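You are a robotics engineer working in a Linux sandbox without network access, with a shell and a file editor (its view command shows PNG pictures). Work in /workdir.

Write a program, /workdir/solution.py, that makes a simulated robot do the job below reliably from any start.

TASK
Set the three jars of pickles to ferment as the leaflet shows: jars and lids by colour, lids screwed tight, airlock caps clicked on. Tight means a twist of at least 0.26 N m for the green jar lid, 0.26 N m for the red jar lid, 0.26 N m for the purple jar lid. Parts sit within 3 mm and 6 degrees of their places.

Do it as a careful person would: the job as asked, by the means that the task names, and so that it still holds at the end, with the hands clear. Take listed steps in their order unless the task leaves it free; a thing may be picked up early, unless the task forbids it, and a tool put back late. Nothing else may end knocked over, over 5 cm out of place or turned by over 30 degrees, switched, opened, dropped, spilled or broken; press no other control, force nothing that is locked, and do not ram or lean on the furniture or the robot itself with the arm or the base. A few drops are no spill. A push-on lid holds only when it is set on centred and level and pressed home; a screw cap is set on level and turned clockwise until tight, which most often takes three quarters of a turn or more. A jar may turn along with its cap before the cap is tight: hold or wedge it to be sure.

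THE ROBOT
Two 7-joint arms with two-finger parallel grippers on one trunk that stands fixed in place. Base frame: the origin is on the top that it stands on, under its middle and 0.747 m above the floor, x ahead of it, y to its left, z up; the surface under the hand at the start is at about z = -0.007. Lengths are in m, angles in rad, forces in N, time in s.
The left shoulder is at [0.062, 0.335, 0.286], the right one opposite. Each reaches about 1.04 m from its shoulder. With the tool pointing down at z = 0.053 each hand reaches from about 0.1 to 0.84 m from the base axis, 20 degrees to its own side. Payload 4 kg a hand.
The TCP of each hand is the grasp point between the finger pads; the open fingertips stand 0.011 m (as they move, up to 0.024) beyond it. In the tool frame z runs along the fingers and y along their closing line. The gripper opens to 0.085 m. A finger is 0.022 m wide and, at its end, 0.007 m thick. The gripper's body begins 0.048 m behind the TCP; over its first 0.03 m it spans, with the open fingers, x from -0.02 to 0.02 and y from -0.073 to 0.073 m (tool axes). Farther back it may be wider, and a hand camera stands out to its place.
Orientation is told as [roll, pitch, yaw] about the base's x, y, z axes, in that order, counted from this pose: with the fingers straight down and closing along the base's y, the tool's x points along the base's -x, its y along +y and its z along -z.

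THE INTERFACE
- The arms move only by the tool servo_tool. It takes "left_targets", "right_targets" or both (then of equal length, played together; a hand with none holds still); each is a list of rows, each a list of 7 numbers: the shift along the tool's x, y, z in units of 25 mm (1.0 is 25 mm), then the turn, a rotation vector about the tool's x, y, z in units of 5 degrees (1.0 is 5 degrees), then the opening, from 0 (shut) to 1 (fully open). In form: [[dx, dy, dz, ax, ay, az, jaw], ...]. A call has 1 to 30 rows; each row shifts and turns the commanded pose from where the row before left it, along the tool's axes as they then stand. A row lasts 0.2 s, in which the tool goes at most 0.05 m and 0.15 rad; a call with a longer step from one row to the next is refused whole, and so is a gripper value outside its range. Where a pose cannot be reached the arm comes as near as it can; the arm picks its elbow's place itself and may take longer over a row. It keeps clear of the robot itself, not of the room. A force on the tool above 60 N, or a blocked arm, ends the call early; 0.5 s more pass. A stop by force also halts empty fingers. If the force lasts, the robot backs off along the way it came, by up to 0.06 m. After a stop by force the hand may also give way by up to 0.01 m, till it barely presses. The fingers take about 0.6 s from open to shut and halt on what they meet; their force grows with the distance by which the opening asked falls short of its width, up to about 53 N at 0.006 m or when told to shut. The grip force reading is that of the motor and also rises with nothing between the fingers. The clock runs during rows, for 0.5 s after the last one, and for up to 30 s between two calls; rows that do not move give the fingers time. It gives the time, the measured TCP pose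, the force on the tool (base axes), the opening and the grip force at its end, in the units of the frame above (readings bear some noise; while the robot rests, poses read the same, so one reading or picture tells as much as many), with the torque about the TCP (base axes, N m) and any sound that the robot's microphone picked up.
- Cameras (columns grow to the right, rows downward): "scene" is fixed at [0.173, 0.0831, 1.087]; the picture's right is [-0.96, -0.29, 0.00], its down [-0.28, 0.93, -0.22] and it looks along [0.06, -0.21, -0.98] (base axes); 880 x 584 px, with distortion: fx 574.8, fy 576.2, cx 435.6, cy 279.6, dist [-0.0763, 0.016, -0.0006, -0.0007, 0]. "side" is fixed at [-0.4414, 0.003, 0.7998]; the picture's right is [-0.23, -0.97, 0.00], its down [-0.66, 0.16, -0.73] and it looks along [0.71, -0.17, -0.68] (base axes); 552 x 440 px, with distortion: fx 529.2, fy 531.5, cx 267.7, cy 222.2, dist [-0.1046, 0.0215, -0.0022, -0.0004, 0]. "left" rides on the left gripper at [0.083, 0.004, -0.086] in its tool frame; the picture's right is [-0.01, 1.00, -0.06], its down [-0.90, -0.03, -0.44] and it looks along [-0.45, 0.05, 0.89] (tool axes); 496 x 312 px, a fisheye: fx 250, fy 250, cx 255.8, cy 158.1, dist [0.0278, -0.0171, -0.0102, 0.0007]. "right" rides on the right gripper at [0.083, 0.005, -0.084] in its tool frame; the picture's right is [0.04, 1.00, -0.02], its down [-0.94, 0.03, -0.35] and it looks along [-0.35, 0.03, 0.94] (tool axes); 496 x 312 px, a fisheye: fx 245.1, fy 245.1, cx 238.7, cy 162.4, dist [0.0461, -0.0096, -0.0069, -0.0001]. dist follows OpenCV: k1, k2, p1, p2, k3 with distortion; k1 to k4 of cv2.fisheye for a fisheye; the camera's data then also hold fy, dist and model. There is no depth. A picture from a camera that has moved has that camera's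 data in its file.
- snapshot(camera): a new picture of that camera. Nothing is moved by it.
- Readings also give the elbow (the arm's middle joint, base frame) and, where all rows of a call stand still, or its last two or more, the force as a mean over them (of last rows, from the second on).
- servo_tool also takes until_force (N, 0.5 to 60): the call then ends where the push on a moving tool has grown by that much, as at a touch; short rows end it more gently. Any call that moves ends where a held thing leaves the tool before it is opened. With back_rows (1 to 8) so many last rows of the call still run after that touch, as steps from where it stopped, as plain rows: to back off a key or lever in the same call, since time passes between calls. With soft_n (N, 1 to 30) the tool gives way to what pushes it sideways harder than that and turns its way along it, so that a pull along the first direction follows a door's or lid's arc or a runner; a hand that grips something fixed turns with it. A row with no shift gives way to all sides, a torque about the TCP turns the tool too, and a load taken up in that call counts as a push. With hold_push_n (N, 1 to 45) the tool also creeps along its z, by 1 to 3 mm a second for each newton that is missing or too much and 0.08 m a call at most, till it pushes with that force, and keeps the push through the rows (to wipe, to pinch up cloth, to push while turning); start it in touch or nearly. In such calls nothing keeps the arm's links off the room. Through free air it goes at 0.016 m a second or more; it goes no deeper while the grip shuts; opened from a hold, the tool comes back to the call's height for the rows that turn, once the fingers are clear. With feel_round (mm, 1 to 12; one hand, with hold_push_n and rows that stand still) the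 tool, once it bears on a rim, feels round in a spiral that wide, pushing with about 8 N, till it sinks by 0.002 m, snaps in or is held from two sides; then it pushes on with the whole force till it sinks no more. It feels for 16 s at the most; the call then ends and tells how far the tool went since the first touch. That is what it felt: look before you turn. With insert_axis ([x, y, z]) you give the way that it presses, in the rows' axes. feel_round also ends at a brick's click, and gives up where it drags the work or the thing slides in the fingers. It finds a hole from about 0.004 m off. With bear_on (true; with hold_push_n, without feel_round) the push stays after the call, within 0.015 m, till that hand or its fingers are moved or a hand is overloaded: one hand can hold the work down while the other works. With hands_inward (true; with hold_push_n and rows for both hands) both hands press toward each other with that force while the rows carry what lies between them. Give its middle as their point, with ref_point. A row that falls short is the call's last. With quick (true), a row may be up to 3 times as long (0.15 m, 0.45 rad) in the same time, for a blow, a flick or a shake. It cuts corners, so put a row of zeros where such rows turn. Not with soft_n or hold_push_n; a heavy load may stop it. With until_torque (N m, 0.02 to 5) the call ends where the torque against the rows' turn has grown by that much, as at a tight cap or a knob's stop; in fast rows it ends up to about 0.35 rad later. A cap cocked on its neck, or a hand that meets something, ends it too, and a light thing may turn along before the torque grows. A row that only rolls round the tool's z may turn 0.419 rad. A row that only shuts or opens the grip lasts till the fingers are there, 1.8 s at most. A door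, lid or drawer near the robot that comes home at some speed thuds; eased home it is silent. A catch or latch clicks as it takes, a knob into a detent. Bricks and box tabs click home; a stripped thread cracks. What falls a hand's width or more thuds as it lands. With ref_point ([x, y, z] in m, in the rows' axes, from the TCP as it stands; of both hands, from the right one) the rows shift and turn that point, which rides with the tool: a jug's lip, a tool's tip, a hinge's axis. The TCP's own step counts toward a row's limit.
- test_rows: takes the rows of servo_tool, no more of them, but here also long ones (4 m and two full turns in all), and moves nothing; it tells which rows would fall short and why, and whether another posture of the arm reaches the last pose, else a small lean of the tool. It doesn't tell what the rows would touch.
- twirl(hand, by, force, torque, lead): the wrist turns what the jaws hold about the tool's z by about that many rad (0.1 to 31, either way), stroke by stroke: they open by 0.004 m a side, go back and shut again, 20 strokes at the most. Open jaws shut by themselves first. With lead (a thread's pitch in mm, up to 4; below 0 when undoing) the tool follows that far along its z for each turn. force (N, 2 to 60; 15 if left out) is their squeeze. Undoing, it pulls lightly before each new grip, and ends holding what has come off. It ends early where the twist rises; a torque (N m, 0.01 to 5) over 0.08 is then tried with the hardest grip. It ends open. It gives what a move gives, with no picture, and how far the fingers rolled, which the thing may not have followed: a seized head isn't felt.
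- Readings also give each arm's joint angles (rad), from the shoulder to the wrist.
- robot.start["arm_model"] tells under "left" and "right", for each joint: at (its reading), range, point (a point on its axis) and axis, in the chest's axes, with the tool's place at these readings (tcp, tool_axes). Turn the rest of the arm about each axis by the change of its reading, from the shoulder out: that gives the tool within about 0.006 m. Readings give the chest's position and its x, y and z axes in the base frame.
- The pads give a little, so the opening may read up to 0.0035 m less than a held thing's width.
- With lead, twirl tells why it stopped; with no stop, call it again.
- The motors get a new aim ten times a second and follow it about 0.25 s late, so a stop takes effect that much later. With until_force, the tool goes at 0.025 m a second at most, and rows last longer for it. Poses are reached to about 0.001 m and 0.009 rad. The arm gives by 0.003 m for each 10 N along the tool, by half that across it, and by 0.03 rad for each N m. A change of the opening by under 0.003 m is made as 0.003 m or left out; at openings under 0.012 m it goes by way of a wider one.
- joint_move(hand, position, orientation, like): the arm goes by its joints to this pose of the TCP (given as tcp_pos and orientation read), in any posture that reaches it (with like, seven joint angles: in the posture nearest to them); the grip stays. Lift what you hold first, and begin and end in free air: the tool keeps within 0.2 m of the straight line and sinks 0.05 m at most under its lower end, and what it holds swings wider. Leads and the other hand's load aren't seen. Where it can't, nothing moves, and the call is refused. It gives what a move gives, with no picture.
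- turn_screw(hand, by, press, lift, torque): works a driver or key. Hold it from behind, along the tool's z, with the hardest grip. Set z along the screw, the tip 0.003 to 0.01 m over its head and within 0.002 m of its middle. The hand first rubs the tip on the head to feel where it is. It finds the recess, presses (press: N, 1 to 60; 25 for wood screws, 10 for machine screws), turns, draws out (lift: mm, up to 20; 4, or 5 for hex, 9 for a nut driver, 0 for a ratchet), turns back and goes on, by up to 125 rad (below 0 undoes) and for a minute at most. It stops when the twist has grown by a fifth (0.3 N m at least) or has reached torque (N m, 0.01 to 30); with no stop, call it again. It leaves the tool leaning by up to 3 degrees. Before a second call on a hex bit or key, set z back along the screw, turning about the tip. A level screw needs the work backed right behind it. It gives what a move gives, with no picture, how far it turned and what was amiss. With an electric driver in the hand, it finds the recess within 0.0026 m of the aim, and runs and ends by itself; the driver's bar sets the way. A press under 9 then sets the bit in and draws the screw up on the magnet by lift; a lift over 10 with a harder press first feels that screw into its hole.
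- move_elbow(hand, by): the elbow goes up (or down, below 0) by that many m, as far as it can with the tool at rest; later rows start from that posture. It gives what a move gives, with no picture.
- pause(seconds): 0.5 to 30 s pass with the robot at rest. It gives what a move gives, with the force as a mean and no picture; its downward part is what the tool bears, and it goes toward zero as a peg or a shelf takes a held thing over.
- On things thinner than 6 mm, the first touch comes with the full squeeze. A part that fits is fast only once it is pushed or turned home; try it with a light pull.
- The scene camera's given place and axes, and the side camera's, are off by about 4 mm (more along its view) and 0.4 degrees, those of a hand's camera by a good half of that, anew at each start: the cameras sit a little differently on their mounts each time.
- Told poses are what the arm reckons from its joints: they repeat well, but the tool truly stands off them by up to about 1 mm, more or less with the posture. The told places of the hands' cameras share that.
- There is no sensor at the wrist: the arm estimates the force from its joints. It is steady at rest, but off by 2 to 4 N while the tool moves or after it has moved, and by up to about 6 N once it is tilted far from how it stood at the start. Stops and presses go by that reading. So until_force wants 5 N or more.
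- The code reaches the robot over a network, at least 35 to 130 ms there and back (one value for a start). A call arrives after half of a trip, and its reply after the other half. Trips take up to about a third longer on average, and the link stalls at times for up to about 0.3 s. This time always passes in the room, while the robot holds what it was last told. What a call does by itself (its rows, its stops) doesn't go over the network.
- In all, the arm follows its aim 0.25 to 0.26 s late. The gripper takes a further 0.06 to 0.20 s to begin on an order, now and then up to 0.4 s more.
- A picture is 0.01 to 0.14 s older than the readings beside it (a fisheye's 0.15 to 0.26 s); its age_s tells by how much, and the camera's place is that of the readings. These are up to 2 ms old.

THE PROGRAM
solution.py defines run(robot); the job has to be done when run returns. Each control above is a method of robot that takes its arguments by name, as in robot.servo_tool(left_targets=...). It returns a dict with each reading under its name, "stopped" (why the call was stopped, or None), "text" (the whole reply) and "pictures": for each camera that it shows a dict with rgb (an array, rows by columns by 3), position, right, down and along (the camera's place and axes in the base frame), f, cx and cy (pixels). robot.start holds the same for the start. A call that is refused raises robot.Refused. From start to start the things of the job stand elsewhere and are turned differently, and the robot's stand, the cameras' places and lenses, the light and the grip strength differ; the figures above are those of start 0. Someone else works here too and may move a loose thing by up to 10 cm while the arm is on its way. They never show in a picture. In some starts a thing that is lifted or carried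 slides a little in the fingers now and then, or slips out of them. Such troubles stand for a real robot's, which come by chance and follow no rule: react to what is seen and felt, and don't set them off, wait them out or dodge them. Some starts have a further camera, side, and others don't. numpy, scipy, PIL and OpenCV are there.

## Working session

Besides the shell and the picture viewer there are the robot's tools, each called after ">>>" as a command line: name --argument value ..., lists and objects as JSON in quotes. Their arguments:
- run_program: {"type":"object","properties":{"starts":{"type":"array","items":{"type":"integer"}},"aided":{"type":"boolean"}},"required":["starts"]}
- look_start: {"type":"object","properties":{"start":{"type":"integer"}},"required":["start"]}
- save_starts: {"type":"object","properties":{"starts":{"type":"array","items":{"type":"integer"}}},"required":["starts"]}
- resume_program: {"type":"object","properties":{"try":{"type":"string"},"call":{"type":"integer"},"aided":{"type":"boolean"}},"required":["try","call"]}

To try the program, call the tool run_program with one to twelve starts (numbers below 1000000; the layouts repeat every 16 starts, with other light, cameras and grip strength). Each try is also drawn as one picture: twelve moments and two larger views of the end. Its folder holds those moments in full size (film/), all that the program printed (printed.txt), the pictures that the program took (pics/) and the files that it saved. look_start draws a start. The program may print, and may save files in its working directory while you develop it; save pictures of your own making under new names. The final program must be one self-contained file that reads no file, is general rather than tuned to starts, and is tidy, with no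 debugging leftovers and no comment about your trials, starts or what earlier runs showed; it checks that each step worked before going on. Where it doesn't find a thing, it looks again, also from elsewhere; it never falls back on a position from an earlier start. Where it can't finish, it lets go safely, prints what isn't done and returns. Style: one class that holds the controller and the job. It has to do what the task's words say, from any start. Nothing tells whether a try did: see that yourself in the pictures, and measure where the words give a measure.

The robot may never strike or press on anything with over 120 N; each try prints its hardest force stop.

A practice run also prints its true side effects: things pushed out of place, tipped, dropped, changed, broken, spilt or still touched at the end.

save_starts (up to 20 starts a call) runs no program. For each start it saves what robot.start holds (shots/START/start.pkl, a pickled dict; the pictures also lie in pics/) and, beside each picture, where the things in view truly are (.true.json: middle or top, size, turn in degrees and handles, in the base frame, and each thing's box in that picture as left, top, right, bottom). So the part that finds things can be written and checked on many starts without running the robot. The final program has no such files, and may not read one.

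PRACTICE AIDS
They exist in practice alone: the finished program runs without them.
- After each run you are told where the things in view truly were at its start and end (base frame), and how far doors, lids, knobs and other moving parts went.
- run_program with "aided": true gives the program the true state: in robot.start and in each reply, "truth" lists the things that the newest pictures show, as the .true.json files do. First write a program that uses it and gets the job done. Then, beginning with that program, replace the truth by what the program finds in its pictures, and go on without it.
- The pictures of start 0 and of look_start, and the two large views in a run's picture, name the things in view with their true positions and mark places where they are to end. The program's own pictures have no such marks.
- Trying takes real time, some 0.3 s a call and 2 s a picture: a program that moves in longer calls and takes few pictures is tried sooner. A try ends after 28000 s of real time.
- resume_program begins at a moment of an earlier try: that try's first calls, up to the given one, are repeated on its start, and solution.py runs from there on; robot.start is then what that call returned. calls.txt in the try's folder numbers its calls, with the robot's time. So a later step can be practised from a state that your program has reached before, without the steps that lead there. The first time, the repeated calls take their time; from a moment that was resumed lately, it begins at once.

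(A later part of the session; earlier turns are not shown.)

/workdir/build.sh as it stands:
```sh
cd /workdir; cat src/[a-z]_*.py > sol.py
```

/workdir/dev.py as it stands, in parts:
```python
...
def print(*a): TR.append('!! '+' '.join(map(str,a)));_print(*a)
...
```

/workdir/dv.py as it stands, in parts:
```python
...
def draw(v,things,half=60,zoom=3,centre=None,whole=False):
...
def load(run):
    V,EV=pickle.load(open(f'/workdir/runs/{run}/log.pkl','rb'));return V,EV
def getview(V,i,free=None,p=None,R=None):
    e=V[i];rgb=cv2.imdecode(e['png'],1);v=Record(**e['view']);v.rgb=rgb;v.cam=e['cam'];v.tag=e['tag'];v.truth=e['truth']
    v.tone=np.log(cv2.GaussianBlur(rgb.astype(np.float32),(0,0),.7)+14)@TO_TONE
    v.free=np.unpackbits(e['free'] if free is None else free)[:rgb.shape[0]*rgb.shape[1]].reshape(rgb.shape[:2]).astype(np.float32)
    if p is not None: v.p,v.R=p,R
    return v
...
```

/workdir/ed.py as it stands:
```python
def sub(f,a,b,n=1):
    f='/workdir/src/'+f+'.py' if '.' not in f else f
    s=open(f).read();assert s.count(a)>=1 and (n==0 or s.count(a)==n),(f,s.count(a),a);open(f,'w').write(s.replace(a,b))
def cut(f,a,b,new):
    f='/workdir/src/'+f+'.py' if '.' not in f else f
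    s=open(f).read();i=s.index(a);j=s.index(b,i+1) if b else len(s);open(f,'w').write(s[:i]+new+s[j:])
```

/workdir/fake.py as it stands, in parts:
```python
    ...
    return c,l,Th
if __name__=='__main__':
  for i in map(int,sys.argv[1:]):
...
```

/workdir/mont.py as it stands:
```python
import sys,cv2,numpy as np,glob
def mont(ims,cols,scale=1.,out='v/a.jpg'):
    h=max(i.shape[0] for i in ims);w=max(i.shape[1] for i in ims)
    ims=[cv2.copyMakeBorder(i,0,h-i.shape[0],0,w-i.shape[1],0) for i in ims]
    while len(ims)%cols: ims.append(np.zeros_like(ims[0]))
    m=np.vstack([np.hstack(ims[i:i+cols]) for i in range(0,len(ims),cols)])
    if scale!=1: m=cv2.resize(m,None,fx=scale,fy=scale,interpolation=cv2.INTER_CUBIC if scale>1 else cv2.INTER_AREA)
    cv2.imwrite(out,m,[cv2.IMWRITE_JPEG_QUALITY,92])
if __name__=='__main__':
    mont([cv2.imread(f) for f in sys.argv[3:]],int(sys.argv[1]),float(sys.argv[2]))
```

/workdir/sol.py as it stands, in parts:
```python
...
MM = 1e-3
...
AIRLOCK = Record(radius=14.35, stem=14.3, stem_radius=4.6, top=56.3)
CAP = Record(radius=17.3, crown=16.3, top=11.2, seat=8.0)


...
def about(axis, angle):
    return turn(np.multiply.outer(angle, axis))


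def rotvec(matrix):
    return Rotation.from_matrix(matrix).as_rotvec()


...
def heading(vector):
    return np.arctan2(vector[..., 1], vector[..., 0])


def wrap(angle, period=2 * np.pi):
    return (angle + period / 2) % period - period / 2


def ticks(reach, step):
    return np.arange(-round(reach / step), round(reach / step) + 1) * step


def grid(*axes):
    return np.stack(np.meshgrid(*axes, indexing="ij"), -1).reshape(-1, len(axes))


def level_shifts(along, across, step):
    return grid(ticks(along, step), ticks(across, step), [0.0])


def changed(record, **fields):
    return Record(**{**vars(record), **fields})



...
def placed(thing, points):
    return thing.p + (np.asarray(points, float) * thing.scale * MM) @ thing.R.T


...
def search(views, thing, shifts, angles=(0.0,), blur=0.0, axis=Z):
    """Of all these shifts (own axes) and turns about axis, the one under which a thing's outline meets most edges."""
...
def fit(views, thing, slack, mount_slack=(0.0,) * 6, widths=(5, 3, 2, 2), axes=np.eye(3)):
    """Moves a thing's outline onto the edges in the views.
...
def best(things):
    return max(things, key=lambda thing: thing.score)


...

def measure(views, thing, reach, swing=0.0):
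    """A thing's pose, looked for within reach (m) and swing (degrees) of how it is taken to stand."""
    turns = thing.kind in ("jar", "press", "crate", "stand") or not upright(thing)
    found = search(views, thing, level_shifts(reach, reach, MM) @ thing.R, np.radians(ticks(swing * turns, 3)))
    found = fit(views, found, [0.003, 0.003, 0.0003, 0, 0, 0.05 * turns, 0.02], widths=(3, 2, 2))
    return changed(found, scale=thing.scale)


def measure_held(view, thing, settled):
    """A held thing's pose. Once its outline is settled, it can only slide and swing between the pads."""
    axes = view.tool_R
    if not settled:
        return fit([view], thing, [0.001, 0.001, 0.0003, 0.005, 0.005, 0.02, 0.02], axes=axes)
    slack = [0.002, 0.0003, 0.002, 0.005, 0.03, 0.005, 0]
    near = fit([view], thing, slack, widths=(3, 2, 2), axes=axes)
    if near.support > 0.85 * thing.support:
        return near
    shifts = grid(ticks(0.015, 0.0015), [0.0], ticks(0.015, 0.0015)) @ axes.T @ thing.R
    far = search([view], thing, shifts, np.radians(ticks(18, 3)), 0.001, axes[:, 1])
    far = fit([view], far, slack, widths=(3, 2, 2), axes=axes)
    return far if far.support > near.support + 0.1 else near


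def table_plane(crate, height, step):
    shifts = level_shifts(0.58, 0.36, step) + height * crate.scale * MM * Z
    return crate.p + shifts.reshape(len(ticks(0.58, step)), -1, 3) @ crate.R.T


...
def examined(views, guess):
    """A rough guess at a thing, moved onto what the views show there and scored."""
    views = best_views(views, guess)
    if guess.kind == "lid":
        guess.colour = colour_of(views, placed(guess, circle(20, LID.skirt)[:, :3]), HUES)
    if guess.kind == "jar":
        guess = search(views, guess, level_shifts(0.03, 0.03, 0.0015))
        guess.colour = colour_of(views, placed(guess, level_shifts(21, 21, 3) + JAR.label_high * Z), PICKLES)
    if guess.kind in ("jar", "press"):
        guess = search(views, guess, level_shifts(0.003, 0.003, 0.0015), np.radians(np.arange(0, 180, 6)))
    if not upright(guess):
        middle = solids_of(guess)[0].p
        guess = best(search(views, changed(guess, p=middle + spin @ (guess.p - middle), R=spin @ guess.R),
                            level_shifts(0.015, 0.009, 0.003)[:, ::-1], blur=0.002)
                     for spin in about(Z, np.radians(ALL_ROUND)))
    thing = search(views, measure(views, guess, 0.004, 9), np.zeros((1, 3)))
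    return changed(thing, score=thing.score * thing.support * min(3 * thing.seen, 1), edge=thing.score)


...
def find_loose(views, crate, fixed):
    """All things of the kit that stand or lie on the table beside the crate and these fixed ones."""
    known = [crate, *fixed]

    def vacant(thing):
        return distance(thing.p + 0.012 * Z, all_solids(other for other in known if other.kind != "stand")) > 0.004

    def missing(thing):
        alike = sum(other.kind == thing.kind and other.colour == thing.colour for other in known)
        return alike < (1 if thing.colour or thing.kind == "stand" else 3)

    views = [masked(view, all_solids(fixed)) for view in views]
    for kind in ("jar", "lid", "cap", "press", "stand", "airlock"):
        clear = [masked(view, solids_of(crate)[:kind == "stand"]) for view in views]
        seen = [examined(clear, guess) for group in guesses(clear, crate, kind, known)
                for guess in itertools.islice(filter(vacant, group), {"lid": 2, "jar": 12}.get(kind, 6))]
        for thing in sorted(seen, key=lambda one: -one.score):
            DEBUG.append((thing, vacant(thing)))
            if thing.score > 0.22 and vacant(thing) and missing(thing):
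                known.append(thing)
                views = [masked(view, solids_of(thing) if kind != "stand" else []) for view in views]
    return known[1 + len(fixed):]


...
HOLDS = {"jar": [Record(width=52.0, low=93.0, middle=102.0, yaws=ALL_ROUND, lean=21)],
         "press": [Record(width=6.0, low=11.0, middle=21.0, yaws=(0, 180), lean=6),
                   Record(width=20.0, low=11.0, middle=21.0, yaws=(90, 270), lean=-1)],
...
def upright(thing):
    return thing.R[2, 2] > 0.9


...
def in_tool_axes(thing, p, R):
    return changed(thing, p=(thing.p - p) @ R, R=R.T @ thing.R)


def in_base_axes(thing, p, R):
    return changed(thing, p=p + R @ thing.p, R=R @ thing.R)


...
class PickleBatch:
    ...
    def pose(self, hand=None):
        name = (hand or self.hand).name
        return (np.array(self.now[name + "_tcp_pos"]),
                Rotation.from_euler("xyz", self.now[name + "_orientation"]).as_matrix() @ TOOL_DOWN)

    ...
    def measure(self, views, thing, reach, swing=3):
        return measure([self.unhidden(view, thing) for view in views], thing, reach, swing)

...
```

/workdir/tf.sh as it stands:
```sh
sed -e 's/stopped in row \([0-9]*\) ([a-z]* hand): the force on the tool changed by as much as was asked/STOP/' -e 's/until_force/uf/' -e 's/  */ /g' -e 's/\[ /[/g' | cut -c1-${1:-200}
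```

```bash
cd /workdir && cat > s3.py <<'E'
from dv import *
from collections import defaultdict
res=defaultdict(list)
for run in sorted(glob.glob('runs/'+sys.argv[1])):
    V,EV=load(run[5:]);first=None
    for k,e in enumerate(EV):
        if e[0]!='measure_held': continue
        i=e[2][0][0];v=getview(V,i,e[2][0][1]);p,R=V[i]['pose'];th=e[3]
        if e[1]=='pick' and EV[k-1][0]!='measure_held': o=in_tool_axes(e[5],p,R);continue
        b=in_base_axes(o,p,R);g=lambda t:placed(t,t.hold.middle*Z)
        a=fit([v],b,[0.0003,0.0003,0.003,0,0,0,0.015],widths=(5,3,2,2))
        a2=fit([v],b,[0.0002,0.0002,0.003,0,0,0,0.0],widths=(5,3,2,2))
        n=fit([v],b,[0.002, 0.0003, 0.002, 0.005, 0.03, 0.005, 0],widths=(3,2,2),axes=v.tool_R)
        res[th.kind].append((run[-2:],k,(g(a)-g(b))@R*1e3,(g(a2)-g(b))@R*1e3,(g(n)-g(b))@R*1e3,b.support,a.support,a2.support,n.support,np.degrees(rotvec(n.R@b.R.T)@R)[1]))
for kind,r in res.items():
    print(kind,len(r))
    for j in (2,3,4):
        d=np.array([x[j] for x in r]);print('  pct 2/50/98',np.percentile(d,[2,50,98],axis=0).T.round(1).tolist())
    print('  n-a support',np.percentile([x[8]-x[6] for x in r],[2,50,98,100]).round(2),'a/b',np.percentile([x[6]/x[5] for x in r],[0,2,50]).round(2),'rot',np.percentile([x[9] for x in r],[0,2,98,100]).round(1))
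    for x in r:
        if abs(x[2][2])>1.6 or x[8]-x[6]>.12: print('    ',x[0],x[1],x[2].round(1),x[3].round(1),x[4].round(1),np.round(x[5:],2))
E
python3 s3.py '011*'; for n in 29 31; do grep 'found\|!!' runs/011_start$n/trace.txt | sh tf.sh 45 | head -33 | sort -k3,3 -k2,2 -k4,4 | tr '\n' ';' | sed 's/found//g;s/tilt[^;]*//g'; echo; done
```

```text
jar 106
  pct 2/50/98 [[-0.3, 0.0, 0.1], [-0.3, 0.0, 0.5], [-1.1, -0.0, 3.5]]
  pct 2/50/98 [[-0.3, 0.0, 0.2], [-0.2, 0.0, 0.3], [-1.1, -0.0, 3.4]]
  pct 2/50/98 [[-1.2, -0.0, 1.3], [-0.4, 0.0, 0.5], [-1.2, -0.0, 1.7]]
  n-a support [-0.25  0.    0.05  0.1 ] a/b [0.79 0.84 0.99] rot [-1.5 -0.9  0.6  1.2]
     37 67 [0.1 0.5 3.5] [-0.   0.3  3.7] [ 1.3 -0.2 -1.4] [ 0.92  0.8   0.78  0.47 -0.34]
     37 69 [0.  0.2 3.2] [-0.1  0.1  3.4] [1.3 0.3 0. ] [ 0.92  0.82  0.82  0.54 -1.26]
     42 67 [ 0.2 -0.   3.8] [ 0.3 -0.   3.5] [ 0.6 -0.   3.2] [0.91 0.93 0.93 0.94 0.08]
     42 69 [ 0.1 -0.1  3.5] [ 0.2 -0.1  3.4] [ 2.2  0.2 -1.3] [ 0.91  0.91  0.91  0.5  -0.77]
press 130
  pct 2/50/98 [[-0.1, 0.0, 0.2], [-0.3, 0.0, 0.4], [-0.9, -0.0, 3.4]]
  pct 2/50/98 [[-0.1, -0.0, 0.2], [-0.2, 0.0, 0.3], [-0.9, -0.0, 3.5]]
  pct 2/50/98 [[-0.6, 0.1, 1.2], [-0.3, 0.0, 0.3], [-0.9, 0.0, 1.2]]
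  n-a support [-0.02  0.    0.07  0.08] a/b [0.6  0.63 0.77] rot [-2.  -1.9  1.3  1.6]
     33 352 [0.  0.3 1.8] [0.  0.2 1.9] [0.5 0.3 1.2] [ 0.89  0.65  0.64  0.66 -0.11]
     33 355 [0.  0.  1.8] [0.  0.  1.9] [0.7 0.1 0.9] [ 0.89  0.66  0.65  0.67 -0.1 ]
     33 462 [0.1 0.3 1.9] [0.  0.2 2.1] [1.3 0.3 0.4] [ 0.85  0.68  0.63  0.68 -0.25]
     33 463 [0.1 0.2 2.5] [0.  0.2 2.7] [1.  0.2 1.2] [0.85 0.62 0.59 0.63 0.05]
     33 465 [0.1 0.  2.6] [0.  0.  2.8] [1.3 0.  0.9] [0.85 0.64 0.61 0.66 0.02]
     33 466 [0.1 0.1 2.3] [0.  0.1 2.4] [0.9 0.1 1.1] [0.85 0.64 0.61 0.65 0.01]
     33 468 [0.1 0.2 2.3] [0.  0.2 2.5] [1.2 0.2 0.8] [ 0.85  0.64  0.6   0.64 -0.05]
     33 469 [0.  0.1 4.9] [-0.   0.1  4.9] [0.4 0.1 3.5] [0.85 0.62 0.62 0.66 1.61]
     33 470 [0.2 0.2 5.1] [0.2 0.1 5.2] [1.5 0.2 2.1] [ 0.85  0.66  0.65  0.3  -0.42]
     33 471 [ 0.2 -0.1  4.4] [ 0.2 -0.1  4.4] [ 0.8  0.1 -0. ] [0.85 0.68 0.69 0.21 0.01]
lid 81
  pct 2/50/98 [[-0.1, -0.0, 0.0], [-0.4, 0.0, 0.5], [-0.8, 0.1, 0.5]]
  pct 2/50/98 [[-0.2, -0.0, 0.1], [-0.4, 0.0, 0.4], [-0.6, 0.1, 0.5]]
  pct 2/50/98 [[-0.7, -0.1, 0.6], [-0.4, 0.0, 0.5], [-0.5, 0.1, 0.7]]
  n-a support [-0.    0.    0.04  0.05] a/b [0.9  0.91 1.01] rot [-1.3 -1.   0.8  1.1]
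airlock 85
  pct 2/50/98 [[-0.3, 0.0, 0.3], [-0.3, 0.0, 0.3], [-0.9, 0.1, 1.0]]
  pct 2/50/98 [[-0.4, -0.0, 0.2], [-0.2, 0.0, 0.2], [-0.6, 0.1, 1.1]]
  pct 2/50/98 [[-1.5, -0.1, 0.7], [-0.3, 0.0, 0.4], [-0.6, 0.1, 1.8]]
  n-a support [-0.01  0.    0.07  0.11] a/b [0.49 0.53 0.99] rot [-1.2 -0.8  1.3  2.1]
     36 136 [-0.2  0.1  1.6] [-0.1  0.1  1.5] [0.2 0.1 1.1] [ 0.89  0.96  0.96  0.96 -0.08]
cap 117
  pct 2/50/98 [[-0.2, -0.0, 0.1], [-0.5, -0.0, 0.2], [-1.5, 0.0, 0.8]]
  pct 2/50/98 [[-0.3, -0.1, 0.1], [-0.3, 0.0, 0.2], [-1.2, 0.2, 0.9]]
  pct 2/50/98 [[-2.0, -0.8, 0.9], [-0.5, 0.0, 0.3], [-1.2, 1.0, 2.1]]
  n-a support [-0.05  0.    0.02  0.05] a/b [0.85 0.87 1.05] rot [-0.8 -0.7  1.5  1.7]
     28 151 [ 0.1 -0.2 -1.7] [ 0.1 -0.1 -1.3] [-0.9  0.1  1.2] [0.95 0.85 0.59 0.8  0.84]
     28 154 [ 0.1 -0.1 -1.7] [ 0.1 -0.1 -1.3] [-1.1  0.1  1.6] [0.95 0.83 0.6  0.79 1.08]
  None airlock [408.2 -322.2 22.7] ;  None airlock [408.5 -321.9 22.8] ;  None airlock [468.9 -351.4 22.8] ;  None airlock [469.4 -351.3 22.8] ;  None airlock [534.7 -247.4 22.9] ;  None airlock [535.1 -246.9 22.7] ;  None cap [491.3 -157.3 2. ] ;  None cap [491.6 -157. 2.1] ;  None cap [560. -209.1 1.9] ;  None cap [560.1 -209.8 1.7] ;  None cap [640.2 -369.4 1.8] ;  None cap [640.5 -369.2 1.8] ;  green jar [148.9 231.1 48.4] ;  green jar [75.4 206.1 49.2] ;  purple jar [131.8 85.8 49. ] ;  purple jar [131.8 85.9 48.7] ;  red jar [207.9 174.9 48.6] ;  red jar [208.7 174.7 48.7] ;!! green jar, jar: it is not where it was;  green lid [250.4 -74.8 10. ] ;  green lid [250.8 -75.2 10.1] ;  purple lid [242.5 -257.7 10.5] ;  purple lid [243. -257.8 9.9] ;  red lid [289.1 106.8 10.4] ;  red lid [289.4 108. 9.9] ;  None press [114.7 -142.7 10.6] ;  None press [115.4 -141.5 9.3] ;  None press [202.2 -375.1 9.3]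 ;  None press [202.6 -374.6 9.2] ;  None press [363.8 -216.1 10. ] ;  None press [364.5 -215.6 9.4] ;  None stand [534.8 -309.3 5.9] ;  None stand [535.8 -309. 5.3] ;
  None airlock [688.4 39. 21.4] ;  None airlock [689.3 39.4 21.3] ;  None airlock [745. 43.5 21.2] ;  None airlock [746.2 44. 21.4] ;  None airlock [795.5 -19.6 15.6] ;  None airlock [795.9 -19.3 15.8] ;  None cap [684.4 194. -4.2] ;  None cap [684.6 194. -4.5] ;  None cap [705. 147.4 -4.4] ;  None cap [705.2 147.4 -4.6] ;  None cap [827.3 175.7 -4.5] ;  None cap [827.7 175.8 -4.6] ;  green jar [259.6 169.7 40.5] ;  purple jar [81. 67.3 40.7] ;  purple jar [81.2 67.2 40.5] ;  red jar [192.9 70.9 40.3] ;  red jar [208.8 124.9 40.6] ;!! red jar, jar: it is not where it was;  green lid [652.4 -67.5 3.6] ;  green lid [652.7 -67.4 3.6] ;  purple lid [638.6 155.4 3.5] ;  purple lid [639.3 155.3 3.7] ;  red lid [742.2 -114.4 3.4] ;  red lid [742.3 -114.5 3.4] ;  None press [230.4 -22.4 3.1] ;  None press [230.4 -22.5 3. ] ;  None press [324.4 -29. 2.8] ;  None press [324.6 -29.1 3.1] ;  None press [486.8 -80.5 2.2] ;  None press [487.3 -80.9 3.1] ;  None stand [746.3 44.3 -0.6] ;  None stand [746.7 44.7 -0.7] ;
```

```bash
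cd /workdir && grep 'found.* jar\|found.*stand' runs/011_start33/trace.txt | head -4| sh tf.sh 160; cat > s4.py <<'E'
from dv import *
V,EV=load('011_start33')
for i in range(32):
    print(i,V[i]['call'],[(np.round(t['centre'],3).tolist(),t['yaw']) for t in V[i]['truth'] or [] if t['name'].startswith('cucumber')],end='; ')
E
python3 s4.py
```

```text
 found red jar [373.9 224.2 49.2] tilt[0. 0.] yaw-7.3 sc0.931 su0.78 se0.98 | err[1.9 0.2 0.2] tilt0 yaw-98.0
 found purple jar [65.5 193.2 49.4] tilt[0. 0.] yaw-48.7 sc0.931 su0.76 se0.82 | err[0.5 0.2 0.4] tilt0 yaw-140.0
 found green jar [173.9 -32.8 49.2] tilt[0. 0.] yaw-15.8 sc0.931 su0.53 se0.95 | err[-0.1 0.2 0.2] tilt0 yaw-61.0
 found None stand [561.6 -291.3 6.8] tilt[0. 0.] yaw177.7 sc0.931 su0.80 se0.75
0 2 []; 1 4 []; 2 6 []; 3 12 [([0.174, -0.033, 0.049], -61.0)]; 4 17 [([0.174, -0.033, 0.049], -61.0)]; 5 20 [([0.174, -0.033, 0.049], -61.0)]; 6 23 [([0.174, -0.033, 0.049], -61.0)]; 7 26 [([0.174, -0.033, 0.049], -61.0)]; 8 36 [([0.174, -0.033, 0.049], -61.0)]; 9 40 [([0.174, -0.033, 0.049], -61.0)]; 10 43 [([0.174, -0.033, 0.049], -61.0)]; 11 46 [([0.174, -0.033, 0.049], -61.0)]; 12 49 [([0.174, -0.033, 0.049], -61.0)]; 13 52 [([0.174, -0.033, 0.049], -61.0)]; 14 59 [([0.174, -0.033, 0.049], -61.0)]; 15 62 [([0.174, -0.033, 0.049], -61.0)]; 16 65 [([0.174, -0.033, 0.049], -61.0)]; 17 68 [([0.174, -0.033, 0.049], -61.0)]; 18 78 []; 19 83 [([0.174, -0.033, 0.049], -61.0)]; 20 87 [([0.174, -0.033, 0.049], -61.0)]; 21 90 []; 22 93 [([0.174, -0.033, 0.049], -61.0)]; 23 96 [([0.174, -0.033, 0.049], -61.0)]; 24 99 []; 25 102 []; 26 105 []; 27 108 []; 28 111 [([0.174, -0.033, 0.049], -61.0)]; 29 116 []; 30 119 [([0.174, -0.033, 0.049], -61.0)]; 31 124 [([0.174, -0.033, 0.049], -61.0)]; 
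```

```bash
cd /workdir && cp -r src src_bak2 && cat > e1.py <<'E'
from ed import *
cut('d_find','def measure(views','def table_plane','''def measure(views, thing, reach, swing=0.0):
    """A thing's pose, looked for within reach (m) and swing (degrees) of how it is taken to stand."""
    turns = thing.kind in (*SYMMETRY, "crate", "stand") or not upright(thing)
    angles = np.radians(ticks(min(swing, 9) * turns, 3))
    found = search(views, thing, level_shifts(reach, reach, MM) @ thing.R, angles)
    if swing > 9 and thing.kind in SYMMETRY:
        found = best(search(views, changed(found, R=R), level_shifts(0.003, 0.003, MM), angles)
                     for R in about(Z, np.radians(ticks(min(swing, SYMMETRY[thing.kind] / 2), 15))) @ found.R)
    found = fit(views, found, [0.003, 0.003, 0.0003, 0, 0, 0.05 * turns, 0.02], widths=(3, 2, 2))
    return changed(found, scale=thing.scale)


def measure_held(view, thing, settled):
    """A held thing's pose. Once its outline is settled, it may sag or, less likely, slide and swing between the pads."""
    axes = view.tool_R
    if not settled:
        return fit([view], thing, [0.001, 0.001, 0.0003, 0.005, 0.005, 0.02, 0.02], axes=axes)
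    sagged = fit([view], thing, [0.0003, 0.0003, 0.003, 0, 0, 0, 0.01])
    if sagged.support > 0.85 * thing.support:
        return sagged
    shifts = grid(ticks(0.015, 0.0015), [0.0], ticks(0.015, 0.0015)) @ axes.T @ thing.R
    swung = search([view], thing, shifts, np.radians(ticks(18, 3)), 0.001, axes[:, 1])
    swung = fit([view], swung, [0.002, 0.0003, 0.002, 0.005, 0.03, 0.005, 0], widths=(3, 2, 2), axes=axes)
    return swung if swung.support > sagged.support + 0.15 else sagged


''')
sub('d_find','''    if guess.kind in ("jar", "press"):
        guess = search(views, guess, level_shifts(0.003, 0.003, 0.0015), np.radians(np.arange(0, 180, 6)))
''','')
sub('d_find','measure(views, guess, 0.004, 9)','measure(views, guess, 0.004, 90)')
sub('d_find','{"lid": 2, "jar": 12}.get(kind, 6)','{"lid": 2, "cap": 6}.get(kind, 15)')
sub('a_head','''CAP = Record(radius=17.3, crown=16.3, top=11.2, seat=8.0)
''','''CAP = Record(radius=17.3, top=11.2, seat=8.0)
SYMMETRY = {"jar": 90, "press": 180}  # degrees after which the parts that aren't round repeat
''')
sub('f_plan','width=6.0, low=11.0, middle=21.0','width=6.0, low=16.0, middle=23.0')
E
python3 e1.py; grep -n 'crown\|\.hole' src/*; sh build.sh
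cat > s5.py <<'E'
from dv import *
from multiprocessing import Pool
def one(run):
    V,EV=load(run[5:]);s=run[-10:]
    for k,e in enumerate(EV):
        if e[0]=='measure' and e[1]=='pick' and e[3].kind in SYMMETRY:
            vs=[getview(V,i,f) for i,f in e[2]];th=e[3];t0=time.time()
            r=measure(vs,changed(th,R=about(Z,np.random.uniform(.5,1.1))@th.R),.007,90)
            per=np.radians(SYMMETRY[th.kind]);d=np.degrees(wrap(heading(r.R[:,0])-heading(e[5].R[:,0]),per))
            alt=max(search(vs,changed(r,R=about(Z,a)@r.R),level_shifts(.002,.002,MM),np.radians(ticks(6,3))).score for a in np.arange(.42,per-.41,.24))
            s+=f' {th.kind[0]}{d:.0f}/su{r.support*100:.0f}/{r.score*100:.0f}-{alt*100:.0f}'
    return s+' %.1fs'%(time.time()-t0)
if __name__=='__main__':
    cv2.setNumThreads(1)
    for s in Pool(2).imap(one,sorted(glob.glob('runs/'+sys.argv[1]))): print(s)
E
python3 s5.py '011*'
```

```text
src/c_outline.py:90:        rows.append(circle(p.hole, p.disc, 6, DARK) + np.r_[centre, np.zeros(6)])
11_start28 j-0/su98/94-77 j-0/su92/92-81 j-0/su82/82-76 p-0/su95/95-81 p0/su94/93-80 p0/su98/98-81 p0/su97/95-80 0.3s
11_start29 j-39/su12/6-4 j-1/su75/25-24 j-0/su98/95-78 j-0/su87/92-79 j-0/su86/74-59 p0/su92/91-79 p0/su96/95-81 p-0/su89/94-78 p0/su92/95-79 0.3s
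11_start30 j-0/su91/76-60 j0/su98/92-77 j-0/su83/74-61 p-0/su94/93-78 p0/su94/94-77 p-0/su89/93-79 0.3s
11_start31 j-0/su94/88-70 j40/su15/11-8 j-0/su90/86-74 j-0/su88/58-42 p0/su94/93-79 p-0/su92/90-79 p-0/su97/96-80 0.3s
11_start33 j-38/su84/79-57 j-0/su93/87-70 j0/su88/86-74 j-0/su78/58-44 p0/su95/94-78 p0/su93/96-77 p0/su98/97-80 p0/su95/95-80 p-0/su94/94-77 p0/su98/96-78 p-0/su95/93-79 0.3s
11_start36 j0/su94/93-80 j0/su91/91-75 j0/su89/75-66 p-0/su99/95-78 p-0/su95/92-72 p0/su94/85-70 p0/su92/88-73 0.3s
11_start37 j-0/su97/80-65 j-0/su93/90-78 j0/su94/80-65 p0/su96/92-77 p0/su95/91-79 p0/su96/92-79 p0/su99/94-74 0.2s
11_start38 j-0/su96/88-75 j0/su87/75-54 j0/su94/92-92 p0/su98/95-80 p0/su94/94-78 p0/su94/92-78 0.3s
11_start40 j0/su96/91-72 j-0/su93/85-65 j0/su88/59-42 p-0/su95/97-79 p0/su89/87-73 p0/su93/89-78 p-0/su96/95-79 0.3s
11_start42 j0/su83/74-59 j-0/su94/93-76 j0/su94/88-86 p0/su95/92-74 p-0/su93/92-77 p-0/su98/97-78 p0/su98/95-79 0.3s
```

```bash
cd /workdir && n=$(grep -n 'PICK jar green' runs/011_start29/trace.txt | sed -n 2p | cut -d: -f1); sed -n "$n,$((n+26))p" runs/011_start29/trace.txt | sh tf.sh 190 | grep -v 'servo'; cat > s6.py <<'E'
from dv import *
V,EV=load(sys.argv[1]);ims=[]
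for k in sys.argv[2:]:
    e=EV[int(k)]
    ims+=[draw(getview(V,i,f),e[5],zoom=2,whole=True) for i,f in e[2]]
mont(ims,2,0.8)
E
k=$(sed -n "$n,$((n+26))p" runs/011_start29/trace.txt | grep -m1 ' measure ' | awk '{print $2}'); python3 s6.py 011_start29 $k
```

```text
PICK jar green [148.9 231.1 -3.6] right [180. -20.] cost1.7 direct
 177 t316.1 joint l [306. 239.5 322.7] F [0.4 -2. 0.1] w85.1 dq0.01
 178 t318.5 joint l [136.6 351.9 415.8] F [2.3 -0.6 0.4] w85.1 dq0.03
 180 t322.5 joint r [339.2 -134.4 339.9] F [-0.7 0.9 -0.7] w67.2 dq0.08
 181 t325.4 joint r [187.7 189.4 139.7] F [-0.6 1.1 -0.8] w67.2 dq0.01
 measure 99 [47, 48] jar [149.3 228.5 48.4] tilt[0. 0.] yaw-55.6 sc0.941 su0.71 se0.03 | err[0.3 -2.5 -0.6] tilt0 yaw-47.0 moved [0.5 -2.6 0. ]
 measure_held 100 [49] jar [148.6 229.1 48.9] tilt[-0.2 -0. ] yaw-54.7 sc0.945 su0.37 se0.41 | err[0.6 -1.9 -0.1] tilt0 yaw-46.0 moved [-0.7 0.6 0.3]
 LOAD jar [149.6 228.6 48.4] tilt[0.1 0.1] yaw-55.6 sc0.941 su0.71 se0.03 | err[1.6 -2.4 -0.6] tilt0 yaw-46.0
 measure_held 101 [50] jar [155. 219.1 87.1] tilt[-0.4 0. ] yaw-54.7 sc0.945 su0.44 se0.43 | err[-0. -0.9 0.1] tilt0 yaw-46.0 moved [-0.5 0.8 -0.5]
 LOAD jar [156.4 218. 87. ] tilt[-0.2 0.2] yaw-55.5 sc0.941 su0.71 se0.03 | err[1.4 -2. 0. ] tilt0 yaw-46.0
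 196 t339.3 joint r [159.8 214.5 237.2] F [-1.4 1.8 -2.8] w48.3 dq0.01
 197 t341.8 joint r [216.5 55.6 244.7] F [-1. 2.8 -4. ] w48.3 dq0.05
 198 t342.9 joint r [216.7 55.5 204.8] F [-1.5 1.1 -1.6] w48.3 dq0.01
 measure_held 102 [51] jar [211.2 60. 145.1] tilt[-1.2 0.6] yaw-40.3 sc0.945 su0.39 se0.66 | err[0.2 -1. -0.9] tilt1 yaw-32.0 moved [-0.2 0.3 -1.4]
 SLID [0.2 -0.1 1.4] [-0.1 1. 0. ] jar [212.3 59.8 144.6] tilt[-0.9 0.8] yaw-41.1 sc0.941 su0.71 se0.03 | err[1.3 -1.2 -1.4] tilt1 yaw-32.0
 measure 103 [51] crate [338.5 -51.9 11.8] tilt[0. 0.] yaw-41.2 sc0.941 su1.00 se0.18 moved [0.2 -1. 0. ]
 measure_held 104 [52] jar [265.1 12.5 92.2] tilt[0.1 -0.2] yaw-40.2 sc0.945 su0.51 se0.73 | err[0.1 -0.5 -0.8] tilt1 yaw-32.0 moved [-0.1 0.3 0.6]
 LOAD jar [266. 12.1 91.1] tilt[0.1 0.1] yaw-41.1 sc0.941 su0.71 se0.03 | err[1. -0.9 -1.9] tilt1 yaw-32.0
```

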